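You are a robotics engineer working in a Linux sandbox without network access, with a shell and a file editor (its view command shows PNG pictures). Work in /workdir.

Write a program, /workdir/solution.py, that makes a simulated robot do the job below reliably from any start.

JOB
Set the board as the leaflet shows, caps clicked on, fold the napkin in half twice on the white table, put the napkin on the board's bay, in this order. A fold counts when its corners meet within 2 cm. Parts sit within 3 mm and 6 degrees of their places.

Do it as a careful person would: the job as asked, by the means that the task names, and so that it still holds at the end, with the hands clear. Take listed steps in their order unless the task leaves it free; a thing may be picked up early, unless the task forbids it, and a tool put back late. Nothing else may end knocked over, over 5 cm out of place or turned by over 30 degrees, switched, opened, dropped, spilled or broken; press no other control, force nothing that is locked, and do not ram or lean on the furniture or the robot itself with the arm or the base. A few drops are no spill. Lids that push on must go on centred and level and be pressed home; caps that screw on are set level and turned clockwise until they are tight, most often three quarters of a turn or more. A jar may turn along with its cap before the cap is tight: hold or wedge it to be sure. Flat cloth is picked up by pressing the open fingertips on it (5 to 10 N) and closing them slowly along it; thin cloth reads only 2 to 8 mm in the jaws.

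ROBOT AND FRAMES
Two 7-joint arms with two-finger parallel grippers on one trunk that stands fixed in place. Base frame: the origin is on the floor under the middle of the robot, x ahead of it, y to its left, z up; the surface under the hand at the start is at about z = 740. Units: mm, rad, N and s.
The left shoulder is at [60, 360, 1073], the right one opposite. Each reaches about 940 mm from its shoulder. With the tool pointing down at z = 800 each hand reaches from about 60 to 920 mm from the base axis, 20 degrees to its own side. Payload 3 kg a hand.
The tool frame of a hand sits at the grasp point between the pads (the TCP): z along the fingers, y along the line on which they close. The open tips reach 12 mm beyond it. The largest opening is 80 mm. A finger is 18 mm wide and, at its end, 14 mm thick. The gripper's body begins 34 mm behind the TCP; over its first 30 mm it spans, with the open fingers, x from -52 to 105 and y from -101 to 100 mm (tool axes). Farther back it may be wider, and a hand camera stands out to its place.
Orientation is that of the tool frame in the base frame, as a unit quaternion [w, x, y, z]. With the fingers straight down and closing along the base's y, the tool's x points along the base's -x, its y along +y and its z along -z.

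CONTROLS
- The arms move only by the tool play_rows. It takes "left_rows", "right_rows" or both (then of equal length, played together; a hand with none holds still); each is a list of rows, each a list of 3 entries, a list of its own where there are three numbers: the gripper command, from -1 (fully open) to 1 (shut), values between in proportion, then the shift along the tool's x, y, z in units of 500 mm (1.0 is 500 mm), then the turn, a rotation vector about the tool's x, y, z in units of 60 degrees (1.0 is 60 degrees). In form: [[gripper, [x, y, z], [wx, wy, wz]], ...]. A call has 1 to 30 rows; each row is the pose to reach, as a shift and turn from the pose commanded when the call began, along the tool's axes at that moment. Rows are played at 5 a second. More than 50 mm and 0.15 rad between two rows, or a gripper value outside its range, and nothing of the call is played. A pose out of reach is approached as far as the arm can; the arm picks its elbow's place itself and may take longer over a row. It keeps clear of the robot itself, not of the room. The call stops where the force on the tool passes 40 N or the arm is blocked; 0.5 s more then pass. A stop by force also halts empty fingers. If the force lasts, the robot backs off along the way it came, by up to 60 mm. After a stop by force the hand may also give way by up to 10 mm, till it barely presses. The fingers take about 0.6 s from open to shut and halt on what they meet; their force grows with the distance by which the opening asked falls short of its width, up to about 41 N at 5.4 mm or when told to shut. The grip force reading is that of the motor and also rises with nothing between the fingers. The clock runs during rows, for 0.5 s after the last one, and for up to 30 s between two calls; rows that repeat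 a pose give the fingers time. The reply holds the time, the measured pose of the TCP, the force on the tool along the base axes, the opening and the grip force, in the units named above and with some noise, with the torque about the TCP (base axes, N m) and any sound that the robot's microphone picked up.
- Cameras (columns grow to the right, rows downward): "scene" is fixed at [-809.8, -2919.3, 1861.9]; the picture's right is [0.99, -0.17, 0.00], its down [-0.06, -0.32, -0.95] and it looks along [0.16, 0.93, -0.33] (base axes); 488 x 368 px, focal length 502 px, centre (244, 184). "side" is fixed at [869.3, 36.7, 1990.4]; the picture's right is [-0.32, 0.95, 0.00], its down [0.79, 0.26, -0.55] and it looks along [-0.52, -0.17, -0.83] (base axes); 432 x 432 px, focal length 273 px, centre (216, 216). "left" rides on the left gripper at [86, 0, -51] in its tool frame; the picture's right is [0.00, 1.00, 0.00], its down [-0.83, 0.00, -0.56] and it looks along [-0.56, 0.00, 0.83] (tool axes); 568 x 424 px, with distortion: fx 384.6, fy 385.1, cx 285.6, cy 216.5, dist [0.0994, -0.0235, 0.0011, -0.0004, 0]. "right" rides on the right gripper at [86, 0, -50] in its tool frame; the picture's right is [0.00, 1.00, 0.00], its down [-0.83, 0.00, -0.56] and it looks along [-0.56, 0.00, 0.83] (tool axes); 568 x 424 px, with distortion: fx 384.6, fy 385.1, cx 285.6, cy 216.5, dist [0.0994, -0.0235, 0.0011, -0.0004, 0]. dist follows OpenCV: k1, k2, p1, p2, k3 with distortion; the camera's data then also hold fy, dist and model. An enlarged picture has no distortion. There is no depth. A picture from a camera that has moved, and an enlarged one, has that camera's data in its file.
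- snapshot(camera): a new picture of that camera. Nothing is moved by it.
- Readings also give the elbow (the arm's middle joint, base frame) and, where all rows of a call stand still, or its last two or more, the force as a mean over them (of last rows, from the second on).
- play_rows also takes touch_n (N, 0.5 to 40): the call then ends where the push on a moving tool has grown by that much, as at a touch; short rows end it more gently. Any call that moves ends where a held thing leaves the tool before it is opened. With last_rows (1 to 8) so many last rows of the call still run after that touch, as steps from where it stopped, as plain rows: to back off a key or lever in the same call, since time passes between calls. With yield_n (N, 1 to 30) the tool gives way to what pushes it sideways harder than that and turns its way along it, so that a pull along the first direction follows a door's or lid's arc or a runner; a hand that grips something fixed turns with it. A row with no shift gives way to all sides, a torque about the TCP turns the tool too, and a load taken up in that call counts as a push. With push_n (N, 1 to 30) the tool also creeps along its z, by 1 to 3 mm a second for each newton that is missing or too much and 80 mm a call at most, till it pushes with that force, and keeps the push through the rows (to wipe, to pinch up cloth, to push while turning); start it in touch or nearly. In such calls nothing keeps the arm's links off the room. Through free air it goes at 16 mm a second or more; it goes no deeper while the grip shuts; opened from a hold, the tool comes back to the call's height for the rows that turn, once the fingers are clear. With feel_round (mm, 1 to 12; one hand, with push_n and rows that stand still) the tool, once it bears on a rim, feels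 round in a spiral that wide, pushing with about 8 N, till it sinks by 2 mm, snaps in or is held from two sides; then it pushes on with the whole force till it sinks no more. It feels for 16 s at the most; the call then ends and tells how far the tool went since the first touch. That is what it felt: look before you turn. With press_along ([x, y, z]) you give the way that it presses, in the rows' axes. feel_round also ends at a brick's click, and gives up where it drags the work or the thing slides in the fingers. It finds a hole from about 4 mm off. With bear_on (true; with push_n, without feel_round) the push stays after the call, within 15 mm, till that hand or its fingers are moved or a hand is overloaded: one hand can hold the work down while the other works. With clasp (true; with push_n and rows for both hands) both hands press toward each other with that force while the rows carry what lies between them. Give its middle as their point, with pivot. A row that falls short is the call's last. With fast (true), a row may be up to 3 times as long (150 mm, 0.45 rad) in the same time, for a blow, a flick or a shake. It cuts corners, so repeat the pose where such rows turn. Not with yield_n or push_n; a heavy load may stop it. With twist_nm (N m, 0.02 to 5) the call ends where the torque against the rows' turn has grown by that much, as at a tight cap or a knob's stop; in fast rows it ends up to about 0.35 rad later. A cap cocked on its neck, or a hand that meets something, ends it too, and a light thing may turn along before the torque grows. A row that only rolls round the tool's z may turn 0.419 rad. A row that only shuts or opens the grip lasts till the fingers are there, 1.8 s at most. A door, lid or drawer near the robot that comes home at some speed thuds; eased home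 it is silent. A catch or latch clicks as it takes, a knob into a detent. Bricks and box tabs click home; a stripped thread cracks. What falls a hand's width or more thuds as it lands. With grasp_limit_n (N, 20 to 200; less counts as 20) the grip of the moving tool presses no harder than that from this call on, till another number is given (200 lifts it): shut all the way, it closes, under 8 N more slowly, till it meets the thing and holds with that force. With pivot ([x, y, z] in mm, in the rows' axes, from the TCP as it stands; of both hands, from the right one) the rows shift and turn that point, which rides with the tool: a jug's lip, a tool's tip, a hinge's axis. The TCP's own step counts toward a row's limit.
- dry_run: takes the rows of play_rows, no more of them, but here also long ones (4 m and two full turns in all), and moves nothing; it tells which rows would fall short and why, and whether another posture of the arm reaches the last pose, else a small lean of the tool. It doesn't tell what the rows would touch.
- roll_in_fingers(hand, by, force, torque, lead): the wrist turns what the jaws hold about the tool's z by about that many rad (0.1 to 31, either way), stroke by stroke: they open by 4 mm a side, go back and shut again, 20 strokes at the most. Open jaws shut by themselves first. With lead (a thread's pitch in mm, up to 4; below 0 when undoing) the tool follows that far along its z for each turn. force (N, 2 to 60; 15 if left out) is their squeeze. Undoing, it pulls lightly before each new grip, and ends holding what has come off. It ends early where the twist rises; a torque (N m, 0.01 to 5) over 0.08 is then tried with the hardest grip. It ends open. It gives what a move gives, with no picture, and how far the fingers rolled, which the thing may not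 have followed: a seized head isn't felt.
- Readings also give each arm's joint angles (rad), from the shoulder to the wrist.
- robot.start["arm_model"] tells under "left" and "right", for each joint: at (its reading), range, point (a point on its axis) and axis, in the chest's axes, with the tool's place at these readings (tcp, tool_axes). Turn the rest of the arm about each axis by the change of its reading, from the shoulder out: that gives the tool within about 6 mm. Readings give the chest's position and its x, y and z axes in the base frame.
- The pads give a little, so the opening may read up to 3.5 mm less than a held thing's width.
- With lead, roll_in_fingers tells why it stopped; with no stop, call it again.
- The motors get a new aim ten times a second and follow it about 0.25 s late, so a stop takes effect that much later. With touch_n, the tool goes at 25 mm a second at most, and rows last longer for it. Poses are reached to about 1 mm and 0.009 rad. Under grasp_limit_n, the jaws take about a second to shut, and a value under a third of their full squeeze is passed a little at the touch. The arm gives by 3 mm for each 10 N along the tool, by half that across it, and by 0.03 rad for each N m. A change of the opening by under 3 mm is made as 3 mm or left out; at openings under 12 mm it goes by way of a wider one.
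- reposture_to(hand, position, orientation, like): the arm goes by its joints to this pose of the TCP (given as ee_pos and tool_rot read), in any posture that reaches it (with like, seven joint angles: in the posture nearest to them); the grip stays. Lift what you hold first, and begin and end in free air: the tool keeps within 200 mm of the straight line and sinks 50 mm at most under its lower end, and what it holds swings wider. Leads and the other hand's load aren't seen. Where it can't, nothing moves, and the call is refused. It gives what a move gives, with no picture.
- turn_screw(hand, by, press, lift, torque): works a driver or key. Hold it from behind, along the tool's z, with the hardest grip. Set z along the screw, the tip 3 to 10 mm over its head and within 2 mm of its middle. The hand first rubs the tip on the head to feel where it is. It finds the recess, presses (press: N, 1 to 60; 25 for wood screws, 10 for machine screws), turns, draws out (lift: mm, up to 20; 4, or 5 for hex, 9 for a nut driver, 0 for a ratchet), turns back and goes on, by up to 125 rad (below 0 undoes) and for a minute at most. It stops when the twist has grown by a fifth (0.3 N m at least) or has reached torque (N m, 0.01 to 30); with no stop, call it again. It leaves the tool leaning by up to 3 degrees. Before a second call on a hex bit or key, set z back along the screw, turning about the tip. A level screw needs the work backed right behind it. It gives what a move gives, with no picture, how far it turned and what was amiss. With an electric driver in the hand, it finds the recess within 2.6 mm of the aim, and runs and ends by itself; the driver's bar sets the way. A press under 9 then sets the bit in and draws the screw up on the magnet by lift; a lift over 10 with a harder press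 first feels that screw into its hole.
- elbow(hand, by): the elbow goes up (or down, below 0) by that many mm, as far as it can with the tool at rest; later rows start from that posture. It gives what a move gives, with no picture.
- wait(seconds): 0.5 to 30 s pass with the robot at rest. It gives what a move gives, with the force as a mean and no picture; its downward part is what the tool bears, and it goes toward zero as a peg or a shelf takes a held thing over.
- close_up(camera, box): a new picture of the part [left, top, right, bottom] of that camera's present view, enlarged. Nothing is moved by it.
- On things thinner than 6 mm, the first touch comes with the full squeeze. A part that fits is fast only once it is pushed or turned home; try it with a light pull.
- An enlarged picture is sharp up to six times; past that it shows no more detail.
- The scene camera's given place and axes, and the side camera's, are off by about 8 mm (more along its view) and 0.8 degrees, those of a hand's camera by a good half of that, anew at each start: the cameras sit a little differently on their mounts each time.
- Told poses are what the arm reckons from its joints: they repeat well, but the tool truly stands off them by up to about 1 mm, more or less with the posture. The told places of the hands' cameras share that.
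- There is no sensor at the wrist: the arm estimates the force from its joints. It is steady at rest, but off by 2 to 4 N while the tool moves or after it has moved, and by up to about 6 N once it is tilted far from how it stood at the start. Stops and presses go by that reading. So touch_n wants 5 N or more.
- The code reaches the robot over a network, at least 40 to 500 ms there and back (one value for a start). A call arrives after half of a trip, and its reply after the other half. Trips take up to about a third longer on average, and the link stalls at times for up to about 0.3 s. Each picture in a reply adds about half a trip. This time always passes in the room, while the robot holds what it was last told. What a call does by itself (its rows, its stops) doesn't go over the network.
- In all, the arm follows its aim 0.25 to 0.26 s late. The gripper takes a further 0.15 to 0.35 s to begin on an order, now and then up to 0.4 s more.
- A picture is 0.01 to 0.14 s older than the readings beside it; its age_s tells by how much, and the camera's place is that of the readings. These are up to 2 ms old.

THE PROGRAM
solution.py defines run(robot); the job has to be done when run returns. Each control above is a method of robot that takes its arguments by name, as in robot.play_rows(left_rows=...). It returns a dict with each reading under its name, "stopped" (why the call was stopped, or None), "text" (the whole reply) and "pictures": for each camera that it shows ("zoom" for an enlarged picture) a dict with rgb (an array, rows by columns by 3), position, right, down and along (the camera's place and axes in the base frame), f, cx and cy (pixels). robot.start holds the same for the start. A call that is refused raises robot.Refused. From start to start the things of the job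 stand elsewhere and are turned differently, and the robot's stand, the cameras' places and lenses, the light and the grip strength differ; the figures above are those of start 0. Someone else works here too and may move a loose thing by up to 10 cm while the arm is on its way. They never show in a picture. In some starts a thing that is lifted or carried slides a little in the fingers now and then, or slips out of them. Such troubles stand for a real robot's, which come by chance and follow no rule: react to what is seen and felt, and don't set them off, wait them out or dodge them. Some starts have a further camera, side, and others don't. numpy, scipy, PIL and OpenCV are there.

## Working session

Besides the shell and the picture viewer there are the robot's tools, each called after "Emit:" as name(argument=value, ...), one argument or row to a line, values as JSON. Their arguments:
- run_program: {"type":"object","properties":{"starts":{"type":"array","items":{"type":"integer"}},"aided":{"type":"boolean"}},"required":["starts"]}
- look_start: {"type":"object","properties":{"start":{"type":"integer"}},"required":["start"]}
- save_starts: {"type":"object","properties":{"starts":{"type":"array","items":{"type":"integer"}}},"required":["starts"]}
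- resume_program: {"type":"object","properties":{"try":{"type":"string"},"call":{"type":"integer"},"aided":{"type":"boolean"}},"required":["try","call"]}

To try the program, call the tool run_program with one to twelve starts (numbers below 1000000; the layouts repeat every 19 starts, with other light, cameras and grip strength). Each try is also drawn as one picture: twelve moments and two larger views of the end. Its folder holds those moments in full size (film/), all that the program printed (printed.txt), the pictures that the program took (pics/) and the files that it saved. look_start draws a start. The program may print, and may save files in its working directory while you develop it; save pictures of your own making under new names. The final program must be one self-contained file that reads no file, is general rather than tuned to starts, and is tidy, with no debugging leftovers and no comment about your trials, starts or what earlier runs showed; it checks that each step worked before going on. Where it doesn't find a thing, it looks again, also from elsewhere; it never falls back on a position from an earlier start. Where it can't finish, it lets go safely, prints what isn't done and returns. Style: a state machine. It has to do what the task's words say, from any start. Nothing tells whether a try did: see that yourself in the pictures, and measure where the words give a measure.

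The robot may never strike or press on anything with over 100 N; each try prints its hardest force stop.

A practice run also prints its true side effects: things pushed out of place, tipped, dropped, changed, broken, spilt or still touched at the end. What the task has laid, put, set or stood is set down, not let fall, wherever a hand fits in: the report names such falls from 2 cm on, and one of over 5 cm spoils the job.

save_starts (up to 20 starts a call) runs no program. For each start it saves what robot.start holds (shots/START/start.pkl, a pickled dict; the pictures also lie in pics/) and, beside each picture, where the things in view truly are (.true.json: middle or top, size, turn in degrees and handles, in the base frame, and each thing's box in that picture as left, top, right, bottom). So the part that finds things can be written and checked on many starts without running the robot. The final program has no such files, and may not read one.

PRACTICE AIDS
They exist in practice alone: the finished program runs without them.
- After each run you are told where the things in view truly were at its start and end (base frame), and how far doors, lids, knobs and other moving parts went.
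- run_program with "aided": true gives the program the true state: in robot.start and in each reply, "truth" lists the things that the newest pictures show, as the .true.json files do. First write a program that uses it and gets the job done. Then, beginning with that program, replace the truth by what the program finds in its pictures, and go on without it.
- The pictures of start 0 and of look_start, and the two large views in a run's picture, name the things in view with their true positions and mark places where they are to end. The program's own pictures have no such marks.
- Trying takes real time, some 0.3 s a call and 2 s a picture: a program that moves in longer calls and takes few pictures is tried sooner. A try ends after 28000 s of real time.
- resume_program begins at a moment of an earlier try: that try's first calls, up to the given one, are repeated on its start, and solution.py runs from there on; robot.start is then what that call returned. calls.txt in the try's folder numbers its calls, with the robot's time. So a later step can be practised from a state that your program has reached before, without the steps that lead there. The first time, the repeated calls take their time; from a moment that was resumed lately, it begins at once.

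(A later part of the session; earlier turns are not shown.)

```bash
cd /workdir && wc -l src/*.py && cat build.sh
```

```text
   58 src/00_head.py
  182 src/10_arms.py
   91 src/20_view.py
  150 src/30_board.py
  316 src/40_parts.py
  140 src/50_room.py
   64 src/60_cloth.py
  162 src/70_work.py
  505 src/75_setting.py
  184 src/80_folding.py
   51 src/90_job.py
 1903 total
#!/bin/bash
# build.sh final | build.sh [hook files]
cd /workdir; cat src/*.py > core.py
if [ "$1" = final ]; then cp core.py solution.py; else
python - "$@" <<'P'
import sys,re
s=open('core.py').read(); names=''.join('return self.%s\n'%n for n in set(re.findall(r'return self\.(\w+)\n',s)))
open('solution.py','w').write(s+'\nSOURCE = %r\n'%names+open('debug.py').read()+''.join(open(f).read() for f in sys.argv[1:]))
P
fi; python -c "import solution"
```

```bash
cd /workdir && cat src/00_head.py src/10_arms.py src/20_view.py
```

```text
"""Set a martini board as its leaflet shows, fold a napkin twice and lay it in the board's bay.

Lengths are in mm and angles in degrees, in the robot's base frame unless said otherwise.
"""
from collections import Counter
from dataclasses import dataclass

import cv2
import numpy as np
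from scipy.optimize import least_squares
from scipy.spatial.transform import Rotation

TABLE = 740.0
UP = np.array([0.0, 0.0, 1.0])


def vec(*values):
    return np.array(values, float)


def norm(v):
    return np.linalg.norm(v, axis=-1)


def unit(v):
    return v / np.maximum(norm(v), 1e-9)[..., None]


def turn(axis, degrees):
    return Rotation.from_euler(axis, degrees, degrees=True).as_matrix()


def heading(v):
    return float(np.degrees(np.arctan2(v[1], v[0])))


def level(degrees):
    """The level unit vector with that heading."""
    return turn("z", degrees)[:, 0]


def circle(axis, radius):
    """Points on a circle round an axis through the origin."""
    return radius * np.array([level(angle)[:2] for angle in range(0, 360, 20)]) @ np.linalg.svd(axis[None])[2][1:]


def grid(*axes):
    return np.stack(np.meshgrid(*axes, indexing="ij"), -1).reshape(-1, len(axes))


def span(reach, step):
    return np.arange(-reach, reach + step / 2, step)


class Failed(Exception):
    """A step did not work."""


# ---------------------------------------------------------------- the arms
#
# A pose is (x, y, z, yaw, tilt, roll) of the grasp point. With all angles zero the fingers point
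# down and close along y, the camera towards the robot; a positive tilt lowers the camera.

HANDS = ("right", "left")
SHOULDERS = {"right": vec(60, -360, 1073), "left": vec(60, 360, 1073)}
YAW_RANGE = {"right": (-105, 190), "left": (-190, 105)}     # from the arm's own heading
PARKED = {"right": vec(420, -580, 1040, 0, 0, 0), "left": vec(420, 580, 1040, 0, 0, 0)}
DOWN = np.diag([-1.0, 1.0, -1.0])
CAMERA = vec(86, 0, -50)
CAMERA_SLANT = 34.0
OPEN = 80.0
STRETCH = (215.0, 712.0)


class Dropped(Failed):
    """What the hand held has left it."""


def pose_of(point, yaw=0.0, tilt=0.0, roll=0.0):
    return vec(*point, yaw, tilt, roll)


def axes_of(pose):
    return Rotation.from_euler("ZYX", [pose[3], -pose[4], pose[5]], degrees=True).as_matrix() @ DOWN


def shifted(pose, shift):
    return pose + vec(*shift, 0, 0, 0)


def at_height(pose, z):
    return vec(*pose[:2], z, *pose[3:])


def other(hand):
    return HANDS[1 - HANDS.index(hand)]


def arm_heading(hand, point):
    return heading(point[:2] - SHOULDERS[hand][:2])


def stretch(hand, pose):
    """The distance from the shoulder to the wrist."""
    fingers = axes_of(pose)[:, 2]
    flange = pose[:3] - 207 * fingers - SHOULDERS[hand]
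    along = flange @ fingers
    return float(np.hypot(along, norm(flange - along * fingers) - 88))


def strain(hand, pose, margin):
    """By how much the arm is stretched or folded too far, with a margin."""
    length = stretch(hand, pose)
    return max(0.0, length + margin - STRETCH[1], STRETCH[0] + margin - length)


def nearer_hand(point):
    return "left" if point[1] > 0 else "right"


def free_yaws(hand, point):
    return arm_heading(hand, point) + np.arange(*YAW_RANGE[hand], 5)


def in_steps(starts, paths, step, swing=7.5):
    """Cut paths of equally many poses into equally many rows; also tells each row's goal."""
    fine, goals, last = {hand: [] for hand in paths}, [], dict(starts)
    for i in range(len(next(iter(paths.values())))):
        changes = {hand: path[i] - last[hand] for hand, path in paths.items()}
        count = int(np.ceil(max(max(norm(c[:3]) / step, norm(c[3:]) / swing, 0.1) for c in changes.values())))
        for hand, change in changes.items():
            fine[hand] += [last[hand] + change * (k + 1) / count for k in range(count)]
            last[hand] = paths[hand][i]
        goals += [i] * count
    return fine, goals


class Arms:
    """The robot's controls in terms of poses."""

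    def __init__(self, robot):
        self.robot = robot
        self.reading = robot.start
        self.yaws = {hand: 0.0 for hand in HANDS}
        self.openings = {hand: OPEN for hand in HANDS}
        self.clicks = 0

    def pose(self, hand):
        w, x, y, z = self.reading[f"{hand}_tool_rot"]
        axes = Rotation.from_quat([x, y, z, w]).as_matrix()
        yaw, pitch, roll = Rotation.from_matrix(axes @ DOWN).as_euler("ZYX", degrees=True)
        self.yaws[hand] += (yaw - self.yaws[hand] + 180) % 360 - 180
        return pose_of(self.reading[f"{hand}_ee_pos"], self.yaws[hand], -pitch, roll)

    def width(self, hand):
        return self.reading[f"{hand}_grip_width"]

    def twist(self, hand):
        """How far the upper arm is turned; it drifts, and in the end the shoulder runs out of range."""
        return abs(self.reading[f"{hand}_joint angles"][2])

    def untwist(self, hand):
        self.reading = self.robot.reposture_to(
            hand=hand, position=self.reading[f"{hand}_ee_pos"], orientation=self.reading[f"{hand}_tool_rot"],
            like=[0, -0.3, 0, 2.5, 0, 1, 0])

    def rows(self, hand, poses, openings=None):
        now = self.pose(hand)
        axes = axes_of(now)
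        openings = [self.openings[hand]] * len(poses) if openings is None else openings
        return [[float(1 - 2 * opening / OPEN), (axes.T @ (pose[:3] - now[:3]) / 500).tolist(),
                 (Rotation.from_matrix(axes.T @ axes_of(pose)).as_rotvec() / np.radians(60)).tolist()]
                for pose, opening in zip(poses, openings)]

    def play(self, rows, **options):
        """Play rows for some hands; returns why they stopped, or an empty text."""
        self.reading = self.robot.play_rows(**{f"{hand}_rows": r for hand, r in rows.items()}, **options)
        self.clicks += any(sound in str(self.reading.get("heard")) for sound in ("snap", "click"))
        return self.reading["stopped"] or ""

    def follow(self, paths, step=45.0, cloth=False, **options):
        """Move the hands through their lists of poses together; returns whether a touch ended it."""
        for _ in range(40):
            fine, goals = in_steps({hand: self.pose(hand) for hand in paths}, paths, step)
            count = min(len(goals), 24)
            stop = self.play({hand: self.rows(hand, poses[:count]) for hand, poses in fine.items()}, **options)
            if "left the tool" in stop:
                if not cloth:
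                    raise Dropped("it slipped out of the fingers")
                hand = next(iter(paths))
                count = int(np.argmin(norm(np.array(fine[hand][:count])[:, :3] - self.pose(hand)[:3]))) + 1
            elif "passed its limit" in stop or "blocked" in stop:
                raise Failed(f"the arm met something ({stop})")
            elif stop:
                return True
            elif "out of reach" in self.reading["text"]:
                for hand, poses in fine.items():
                    miss = self.pose(hand) - poses[count - 1]
                    if norm(miss[:3]) > 8 or norm(miss[3:]) > 5:
                        raise Failed(f"the {hand} hand cannot reach its goal")
            if count == len(goals):
                return False
            paths = {hand: path[goals[count]:] for hand, path in paths.items()}
        raise Failed("the move does not come to its end")

    def move(self, hand, *poses, **options):
        return self.follow({hand: poses}, **options)

    def grip(self, hands, *openings, **options):
        """Open or shut the fingers through the given openings, with the hands at rest."""
        hands = [hands] if isinstance(hands, str) else hands
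        rows = [[float(1 - 2 * opening / OPEN), [0, 0, 0], [0, 0, 0]] for opening in openings]
        self.openings.update({hand: openings[-1] for hand in hands})
        return self.play({hand: rows for hand in hands}, **options)

    def grip_pushing(self, hands, force, *openings):
        """The same while pushing down; it is taken up again where a jolt has stopped it."""
        for _ in range(4):
            if "passed its limit" not in self.grip(hands, *openings, push_n=force, grasp_limit_n=200):
                return

    def settle(self, hand):
        self.grip(hand, *[self.openings[hand]] * 2)

    def shift(self, hand, shift, **options):
        return self.move(hand, shifted(self.pose(hand), shift), **options)

    def can_follow(self, hand, poses):
        coarse = in_steps({hand: self.pose(hand)}, {hand: poses}, 400, 80)[0][hand]
        try:
            return "short" not in self.robot.dry_run(**{f"{hand}_rows": self.rows(hand, coarse)})["text"]
        except self.robot.Refused:
            return False

    def picture(self, hand, box=None):
        if box is None:
            return self.robot.snapshot(camera=hand)["pictures"][hand]
        return self.robot.close_up(camera=hand, box=box)["pictures"]["zoom"]


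# ---------------------------------------------------------------- pictures

class View:
    """A hand camera's picture, with the camera's mounting error taken out.

    mount: shift along the camera's axes (mm), turn about them (mrad), focal error (per mille).
    """

    def __init__(self, picture, mount):
        self.picture = picture
        self.rgb = picture["rgb"].astype(np.float32)
        self.height, self.width = self.rgb.shape[:2]
        u, _, vt = np.linalg.svd(np.stack([picture[k] for k in ("right", "down", "along")], 1))
        self.told_axes = u @ vt
        self.remount(mount)
        self.slopes = {}

    def remount(self, mount):
        p = self.picture
        self.eye = p["position"] + self.told_axes @ mount[:3]
        self.axes = self.told_axes @ Rotation.from_rotvec(mount[3:6] / 1000).as_matrix()
        self.focal = vec(p["f"], p.get("fy", p["f"])) * (1 + mount[6] / 1000)

    def project(self, points):
        local = (points - self.eye) @ self.axes
        depth = np.maximum(local[..., 2], 1.0)
        x, y = local[..., 0] / depth, local[..., 1] / depth
        if "dist" in self.picture:
            k1, k2, p1, p2, k3 = self.picture["dist"]
            rr = np.minimum(x * x + y * y, 2.0)
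            k = 1 + rr * (k1 + rr * (k2 + rr * k3))
            x, y = (x * k + 2 * p1 * x * y + p2 * (rr + 2 * x * x),
                    y * k + p1 * (rr + 2 * y * y) + 2 * p2 * x * y)
        return np.stack([x, y], -1) * self.focal + vec(self.picture["cx"], self.picture["cy"])

    def shows(self, pixels):
        """Which pixels lie inside the picture and clear of the open fingers."""
        u, v = pixels[..., 0], pixels[..., 1]
        inside = (u > 3) & (u < self.width - 4) & (v > 3) & (v < self.height - 4)
        x = (u - self.picture["cx"]) / self.focal[0]
        y = (v - self.picture["cy"]) / self.focal[1]
        return inside & ~((y > 0.27) & (abs(x) > 0.27))

    def scale(self, point):
        """Pixels per mm at a point."""
        return self.focal[0] / max((point - self.eye) @ self.axes[:, 2], 1.0)

    def box(self, points, margin):
        """The part of the picture that holds the points, with a margin in mm."""
        pixels = self.project(points)
        pad = margin * self.scale(points.mean(0))
        low, high = pixels.min(0) - pad, pixels.max(0) + pad
        size = vec(self.width, self.height)
        half = size * np.clip(((high - low) / size).max(), 1 / 6, 1) / 2
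        middle = np.clip((low + high) / 2, half, size - half)
        return [int(round(v)) for v in (*(middle - half), *(middle + half))]

    def normals(self, points, tangents):
        """Where points of a curve fall in the picture, and the curve's normals there."""
        pixels = self.project(points)
        along = unit(self.project(points + 0.2 * tangents) - pixels)
        return pixels, np.stack([along[..., 1], -along[..., 0]], -1)

    def edge_strength(self, points, tangents, blur):
        """How clear an edge runs along each point of a curve (0 to 1), and which points are in view."""
        blur = round(1.25 ** round(np.log(max(blur, 0.8)) / np.log(1.25)), 1)
        if blur not in self.slopes:
            soft = cv2.GaussianBlur(np.log(self.rgb + 30), (0, 0), blur)
            self.slopes[blur] = [cv2.Sobel(soft, cv2.CV_32F, *d, scale=blur / 8) for d in ((1, 0), (0, 1))]
        pixels, normals = self.normals(points, tangents)
        du, dv = (sample(s, pixels) for s in self.slopes[blur])
        across = norm(du * normals[..., :1] + dv * normals[..., 1:])
        along = norm(du * normals[..., 1:] - dv * normals[..., :1])
        clear = np.maximum(across - along, 0)
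        seen = self.shows(pixels)
        return seen * clear / (clear + 0.1), seen

    def flat(self, image, xs, ys, z):
        """An image of this view laid on the level plane z (rows along x), and where it is valid."""
        pixels = self.project(grid(xs, ys, [z]).reshape(len(xs), len(ys), 3))
        return sample(image, pixels), self.shows(pixels)


def sample(image, pixels):
    """The image's values at pixels given in an array of any shape."""
    flat = pixels.reshape(-1, 2).astype(np.float32)
    rows = np.resize(flat, (len(flat) // 1024 + 1, 1024, 2))
    values = cv2.remap(image, rows, None, cv2.INTER_LINEAR, borderMode=cv2.BORDER_REPLICATE)
    return values.reshape(-1, *image.shape[2:])[:len(flat)].reshape(pixels.shape[:-1] + image.shape[2:])
```

```bash
cd /workdir && cat src/70_work.py src/50_room.py
```

```text
# ---------------------------------------------------------------- the workplace

class Workplace:
    """What is known of the table, and the states that find it out. A state returns the next state."""

    def __init__(self, robot):
        self.arms = Arms(robot)
        self.mounts = {hand: np.zeros(7) for hand in HANDS}
        self.whites = {}
        self.board = None
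        self.surveyed = False
        self.fixed = []         # what stands about and is no part of the job
        self.places = {}        # where each part is known to be
        self.lost = {}          # where each missing part was last
        self.home = []          # the parts that are in their places
        self.napkin = None
        self.tries = Counter()

    def seat_of(self, part):
        """Where the part belongs."""
        if not part.host:
            return Place(on_board(self.board, *RECESSES[part.name][:2], part.seat_z), UP)
        foot = self.seat_of(PARTS[part.host]).foot
        if part.host in self.home:
            foot = foot + (self.places[part.host].foot - foot) * (1.0 if part.click_force else 0.5)
        return Place(vec(*foot[:2], part.seat_z), UP)

    def obstacles(self, without=None, seated=()):
        """All that is in the way, or will be once some more parts are seated."""
        found = [Obstacle(vec(0, 0), TABLE, radius=5000, caution=0.5)] + self.fixed
        if self.board is not None:
            found += board_obstacles(self.board)
        if self.napkin:
            found.append(Obstacle(self.napkin.middle, TABLE + 35, self.napkin.size / 2, self.napkin.angle))
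        for name, place in (self.places | {part.name: self.seat_of(part) for part in seated}).items():
            if name != without:
                found += part_obstacles(PARTS[name], place)
        return found + [Obstacle(point, BOARD_TOP + PARTS[name].height, radius=130)
                        for name, point in self.lost.items() if name != without and name not in self.places]

    def park(self, hand):
        arms = self.arms
        if norm(arms.pose(hand)[:2] - PARKED[hand][:2]) > 30:
            arms.move(hand, *route(hand, arms.pose(hand), PARKED[hand], hand_points(OPEN), self.obstacles(), 0))
        if arms.twist(hand) > 0.7:
            arms.untwist(hand)

    def make_room(self, hand):
        """Get the other hand out of the way, and this arm out of a twisted posture."""
        self.park(other(hand))
        if self.arms.twist(hand) > 1.4:
            self.park(hand)

    def travel(self, hand, goal):
        """Take the empty hand up as far as need be, across, and down to the goal."""
        self.make_room(hand)
        self.arms.openings[hand] = OPEN
        self.arms.move(hand, *route(hand, self.arms.pose(hand), goal, hand_points(OPEN), self.obstacles(), 0), goal)

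    def view(self, hand, box=None):
        return View(self.arms.picture(hand, box), self.mounts[hand])

    def look_from(self, hand, pose):
        self.travel(hand, pose)
        self.arms.settle(hand)
        return self.view(hand)

    def look(self, hand, point, height, yaw=0.0):
        """A picture of a point of the table from that height, as steeply as the arm can reach."""
        poses = []
        for tilt in range(-25, 26, 5):
            eye = vec(*point[:2], TABLE + height) - height * np.tan(np.radians(CAMERA_SLANT + tilt - 4)) * level(yaw)
            poses.append(pose_of(eye - axes_of(pose_of(eye, yaw, tilt)) @ CAMERA, yaw, tilt))
        return self.look_from(hand, min(poses, key=lambda pose: strain(hand, pose, 30) + pose[4] / 100))

    def find_board(self):
        arms = self.arms
        for hand in HANDS:
            arms.move(hand, at_height(arms.pose(hand), max(arms.pose(hand)[2], 1060)))
        arms.follow({hand: [at_height(PARKED[hand], 1080)] for hand in HANDS})
        pictures = []
        for points in ([(450, -150), (690, -100)], [(450, 200), (690, 200)], [(450, -450), (690, -450)]):
            pictures += [self.look(nearer_hand(point), point, 440).picture for point in points]
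            views = [View(picture, np.zeros(7)) for picture in pictures]
            rough, score = search_board(views)
            if score > 0.35 and fit_board(views[-2:], rough, np.zeros(7))[2] > 0.5:
                self.board = rough
                return self.calibrate
        raise Failed("the board is not to be seen")

    def calibrate(self):
        """Find how each hand's camera sits, from pictures of the board taken from all round."""
        for hand, side in (("left", 1), ("right", -1)):
            middle = on_board(self.board, -30, 40 * side, TABLE + 190)
            views = [self.look(hand, on_board(self.board, -60, 30 * side), 380)]
            for angle in (-130, -40, 50):
                views.append(self.look_from(hand, pose_of(middle, arm_heading(hand, middle) + side * angle)))
            views.append(self.look(hand, on_board(self.board, 70, 0), 290))
            board, mount, share = fit_board(views, self.board, np.zeros(7))
            if share < 0.55:
                raise Failed(f"the {hand} camera does not agree with the board")
            self.board, self.mounts[hand] = board, mount
            self.whites[hand] = table_colour(views, board)
        return self.survey

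    def search_area(self):
        return self.board[0] + np.arange(-230, 400, 1.5), self.board[1] + np.arange(-300, 640, 1.5)

    def survey(self):
        """Find the loose parts and what else stands on the table."""
        hands, views = [], []
        for name in self.home:
            self.places[name] = self.seat_of(PARTS[name])
        rounds = [[("right", -70, -120), ("right", 160, -120), ("right", 190, 60),
                   ("left", 180, 220), ("left", 160, 440), ("left", -70, 320)],
                  [("left", 60, 330), ("left", 280, 330), ("left", -100, 500), ("left", 250, 560),
                   ("right", 40, -220), ("right", 280, -200), ("right", -160, -220)]]
        for stops, height in zip(rounds, (420, 370)):
            for hand, x, y in stops:
                hands.append(hand)
                views.append(self.look(hand, on_board(self.board, x, y), height))
            whites = [self.whites[hand] for hand in hands]
            if all([self.spot(part, views, whites) for part in PARTS.values() if part.name not in self.home]):
                break
        xs, ys = self.search_area()
        foot, spare = leaflet_foot(views, self.board), 6
        if foot is None:
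            farthest = [p.foot[0] + 45 for p in self.places.values() if abs(p.foot[1] - self.board[1] - 25) < 200]
            foot, spare = vec(max([self.board[0] + 200, *farthest]), self.board[1] + 55, 0), 55
        bottles = Obstacle(on_board(self.board, 0, -800), TABLE + 108, (600, 490), self.board[2])
        neighbour = leaflet_obstacle(vec(*on_board(self.board, 295, -520)[:2], 0), 5)
        self.fixed = [leaflet_obstacle(foot, spare), neighbour, bottles]
        self.fixed += coloured_obstacles(views, whites, "green", xs, ys, TABLE + 35, 3000)
        self.fixed += coloured_obstacles(views, whites, "black", xs[xs > self.board[0] - 190],
                                         ys[ys > self.board[1] + 110], TABLE + 12, 2000)
        self.surveyed = True
        return self.choose

    def spot(self, part, views, whites):
        """Note where a loose part stands, if the pictures show it."""
        found = []
        for view, white in zip(views, whites):
            for score, foot in sightings(view, white, part, *self.search_area()):
                off_board = (abs(in_board_axes(self.board, foot)) > BOARD_HALF + 5).any()
                if score > 0.1 and off_board and not self.taken(view, part, Place(foot, UP)):
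                    found.append((score, foot))
        if found:
            self.places[part.name] = Place(max(found, key=lambda sighting: sighting[0])[1], UP)
        return bool(found)

    def taken(self, view, part, place):
        """Whether what shows at that place is the atomiser's gilt top rather than the cap."""
        if part.name != "cap" or "atomiser" not in self.places:
            return False
        top = self.places["atomiser"].point(68)
        return norm(view.project(place.point(part.height / 2)) - view.project(top)) < 16 * view.scale(top)

    def lose(self, part, near):
        self.places.pop(part.name, None)
        self.lost[part.name] = near


# ---------------------------------------------------------------- keeping clear

LEAFLET_WIDTH = 420.0
MARGIN = 22.0       # kept on the way; it also covers a part that slides down in the fingers


@dataclass
class Obstacle:
    """An upright oblong with rounded corners; with no size of its own it is a cylinder, with a slope a tent."""
    middle: np.ndarray
    top: float
    half: tuple = (0.0, 0.0)
    angle: float = 0.0
    radius: float = 0.0
    caution: float = 1.0    # the share of the usual margin that is kept from it
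    slope: float = 0.0

    def gaps(self, points):
        """How far the points lie beside it, and how far above it."""
        local = abs((points[..., :2] - self.middle[:2]) @ turn("z", self.angle)[:2, :2])
        out = local - self.half
        beside = norm(np.maximum(out, 0)) + np.minimum(out.max(-1), 0) - self.radius
        return beside, points[..., 2] - self.top + self.slope * local[..., 0]

    def distance(self, points):
        beside, above = self.gaps(points)
        return np.maximum(beside, above / np.hypot(1, self.slope)) / self.caution

    def lift(self, points):
        """How far each point must rise to pass it safely."""
        beside, above = self.gaps(points)
        rise = np.minimum(MARGIN * np.hypot(1, self.slope) - above, self.top + MARGIN - points[..., 2])
        return np.where(beside < MARGIN * self.caution, rise, -np.inf)


def board_obstacles(board):
    blocks = [(0, 0, BAY_FLOOR, BOARD_HALF), (99, 0, BOARD_TOP, (68.5, 105)), (-164, 0, BOARD_TOP, (4, 105)),
              (0, 101, BOARD_TOP, (167, 4)), (0, -101, BOARD_TOP, (167, 4))]
    return [Obstacle(on_board(board, x, y), top, half, board[2], caution=0.5) for x, y, top, half in blocks]


def part_obstacles(part, place):
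    """Cylinders that hold a part; if it stands, one for each stretch of it that is wider than all above."""
    if not place.upright:
        points = [place.point(height) for height in np.linspace(0, part.height, 5)]
        return [Obstacle(point, point[2] + part.radius, radius=part.radius) for point in points]
    found, widest = [], 0.0
    for (r0, _), (r1, top) in reversed(list(zip(part.profile, part.profile[1:]))):
        if max(r0, r1) > widest:
            widest = max(r0, r1)
            found.append(Obstacle(place.foot, place.foot[2] + top, radius=widest))
    return found


def hand_points(opening):
    """Points on the gripper's fingers, body, camera and wrist, in the tool's axes."""
    points = [grid([-9, 0, 9], vec(-1, 1) * (opening / 2 + out), [z])
              for z, thick in ((12, 14), (-5, 14), (-22, 26)) for out in (2, thick)]
    points += [grid([-half, 0, half], span(101, 101 / 8), [z]) for z, half in ((-34, 20), (-60, 26), (-95, 31))]
    points += [grid([-52, -38], [-17, 0, 17], [-42, -78]), grid([74, 91, 108], [-13, 0, 13], [-43, -78]),
               grid([40, 57], [0], [-75]), grid([0], [-95, 95], [-120, -155])]
    points += [55 * level(angle)[None] + vec(0, 0, z) for angle in range(0, 360, 30) for z in (-105, -170, -240)]
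    return np.concatenate(points)


def clearance(points, obstacles):
    """The least distance from the obstacles of each set of points (the last axis but one)."""
    return np.min([obstacle.distance(points).min(-1) for obstacle in obstacles], 0)


def carried(points, poses):
    """Points in the tool's axes, at each of the poses."""
    return np.array([pose[:3] + points @ axes_of(pose).T for pose in poses])


def route(hand, start, goal, points, obstacles, slope):
    """Poses that take the hand over the obstacles as low as is safe, climbing no steeper than slope."""
    routes = []
    for back in (0, 60, 130):
        corners = [shifted(pose, (-back, 0, 0)) for pose in (start, goal)] if back else []
        poses = np.array([start] + in_steps({hand: start}, {hand: corners + [goal]}, 19)[0][hand])
        placed = carried(points, poses)
        least = poses[:, 2] + np.max([obstacle.lift(placed).max(-1) for obstacle in obstacles], 0)
        least[[0, -1]] = np.maximum(least[[0, -1]], (start[2], goal[2]))
        way = np.r_[0, np.cumsum(norm(np.diff(poses[:, :2], axis=0)))]
        poses[:, 2] = (least - slope * abs(way[:, None] - way)).max(1)
        routes.append((poses[:, 2].max() + 0.6 * back + 20 * max(strain(hand, pose, 0) for pose in poses), poses))
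    poses = min(routes, key=lambda way: way[0])[1]
    bends = [i for i in range(1, len(poses) - 1) if norm(poses[i - 1] - 2 * poses[i] + poses[i + 1]) > 0.5]
    return [poses[0], *poses[bends], poses[-1], goal]


def coloured_obstacles(views, whites, colour, xs, ys, top, least_area):
    """Low things of one colour lying on the table, each as an oblong."""
    votes, seen = 0.0, 0.0
    for view, white in zip(views, whites):
        mask, valid = view.flat(colour_mask(view, white, colour), xs, ys, (TABLE + top) / 2)
        votes, seen = votes + mask * valid, seen + valid
    step = xs[1] - xs[0]
    mask = cv2.morphologyEx(np.uint8(votes > 0.6 * seen), cv2.MORPH_OPEN, np.ones((int(16 / step),) * 2))
    obstacles = []
    for outline in cv2.findContours(mask, cv2.RETR_EXTERNAL, cv2.CHAIN_APPROX_NONE)[0]:
        if cv2.contourArea(outline) * step ** 2 > least_area:
            middle, size, angle = cv2.minAreaRect(np.float32(np.c_[xs[outline[:, 0, 1]], ys[outline[:, 0, 0]]]))
            obstacles.append(Obstacle(vec(*middle), top, tuple(vec(*size) / 2), angle))
    return obstacles


def leaflet_foot(views, board):
    """The middle and heading of the long dark line on which the leaflet stands behind the board, or None."""
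    step = 2.0
    xs, ys = board[0] + np.arange(100, 560, step), board[1] + span(460, step)
    votes, seen = 0.0, 0.0
    for view in views:
        shade = np.log(cv2.GaussianBlur(view.rgb.mean(2), (0, 0), 0.7) + 10)
        lines = cv2.morphologyEx(shade, cv2.MORPH_BLACKHAT, np.ones((7, 7)))
        lines, valid = view.flat(cv2.dilate(np.tanh(5 * lines), np.ones((3, 3))), xs, ys, TABLE + 1)
        votes, seen = votes + lines * valid, seen + valid
    lines = np.float32(votes / np.maximum(seen, 1))
    angles, aheads, asides = span(16, 0.5), np.arange(BOARD_HALF[0] + 10, 440, step), span(440, step)
    local = grid(aheads, asides).reshape(len(aheads), len(asides), 2)
    places = np.array([board[:2] + local @ turn("z", angle)[:2, :2].T for angle in angles])
    cells = (places - vec(xs[0], ys[0])) / step
    scores = np.array([cv2.blur(sample(lines, cell[..., ::-1]), (int(LEAFLET_WIDTH / step) + 1, 1)) for cell in cells])
    scores[:, 6:] -= scores[:, :-6].copy()
    scores[:, :6] = scores[:, :, abs(asides - 50) > 120] = 0
    by_distance = scores.max((0, 2))
    if by_distance.max() < 0.15:
        return None
    nearest = int(np.argmax(by_distance > 0.75 * by_distance.max()))
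    k, i, j = np.unravel_index(scores[:, nearest:nearest + 4].argmax(), scores[:, nearest:nearest + 4].shape)
    return vec(*places[k, nearest + i, j], angles[k])


def leaflet_obstacle(foot, spare):
    """A leaflet is a tent that leans back from its foot."""
    middle = vec(*foot[:2], 0) + 96 * level(foot[2])
    return Obstacle(middle, TABLE + 275, (100, LEAFLET_WIDTH / 2 + spare), foot[2], slope=2.75)
```

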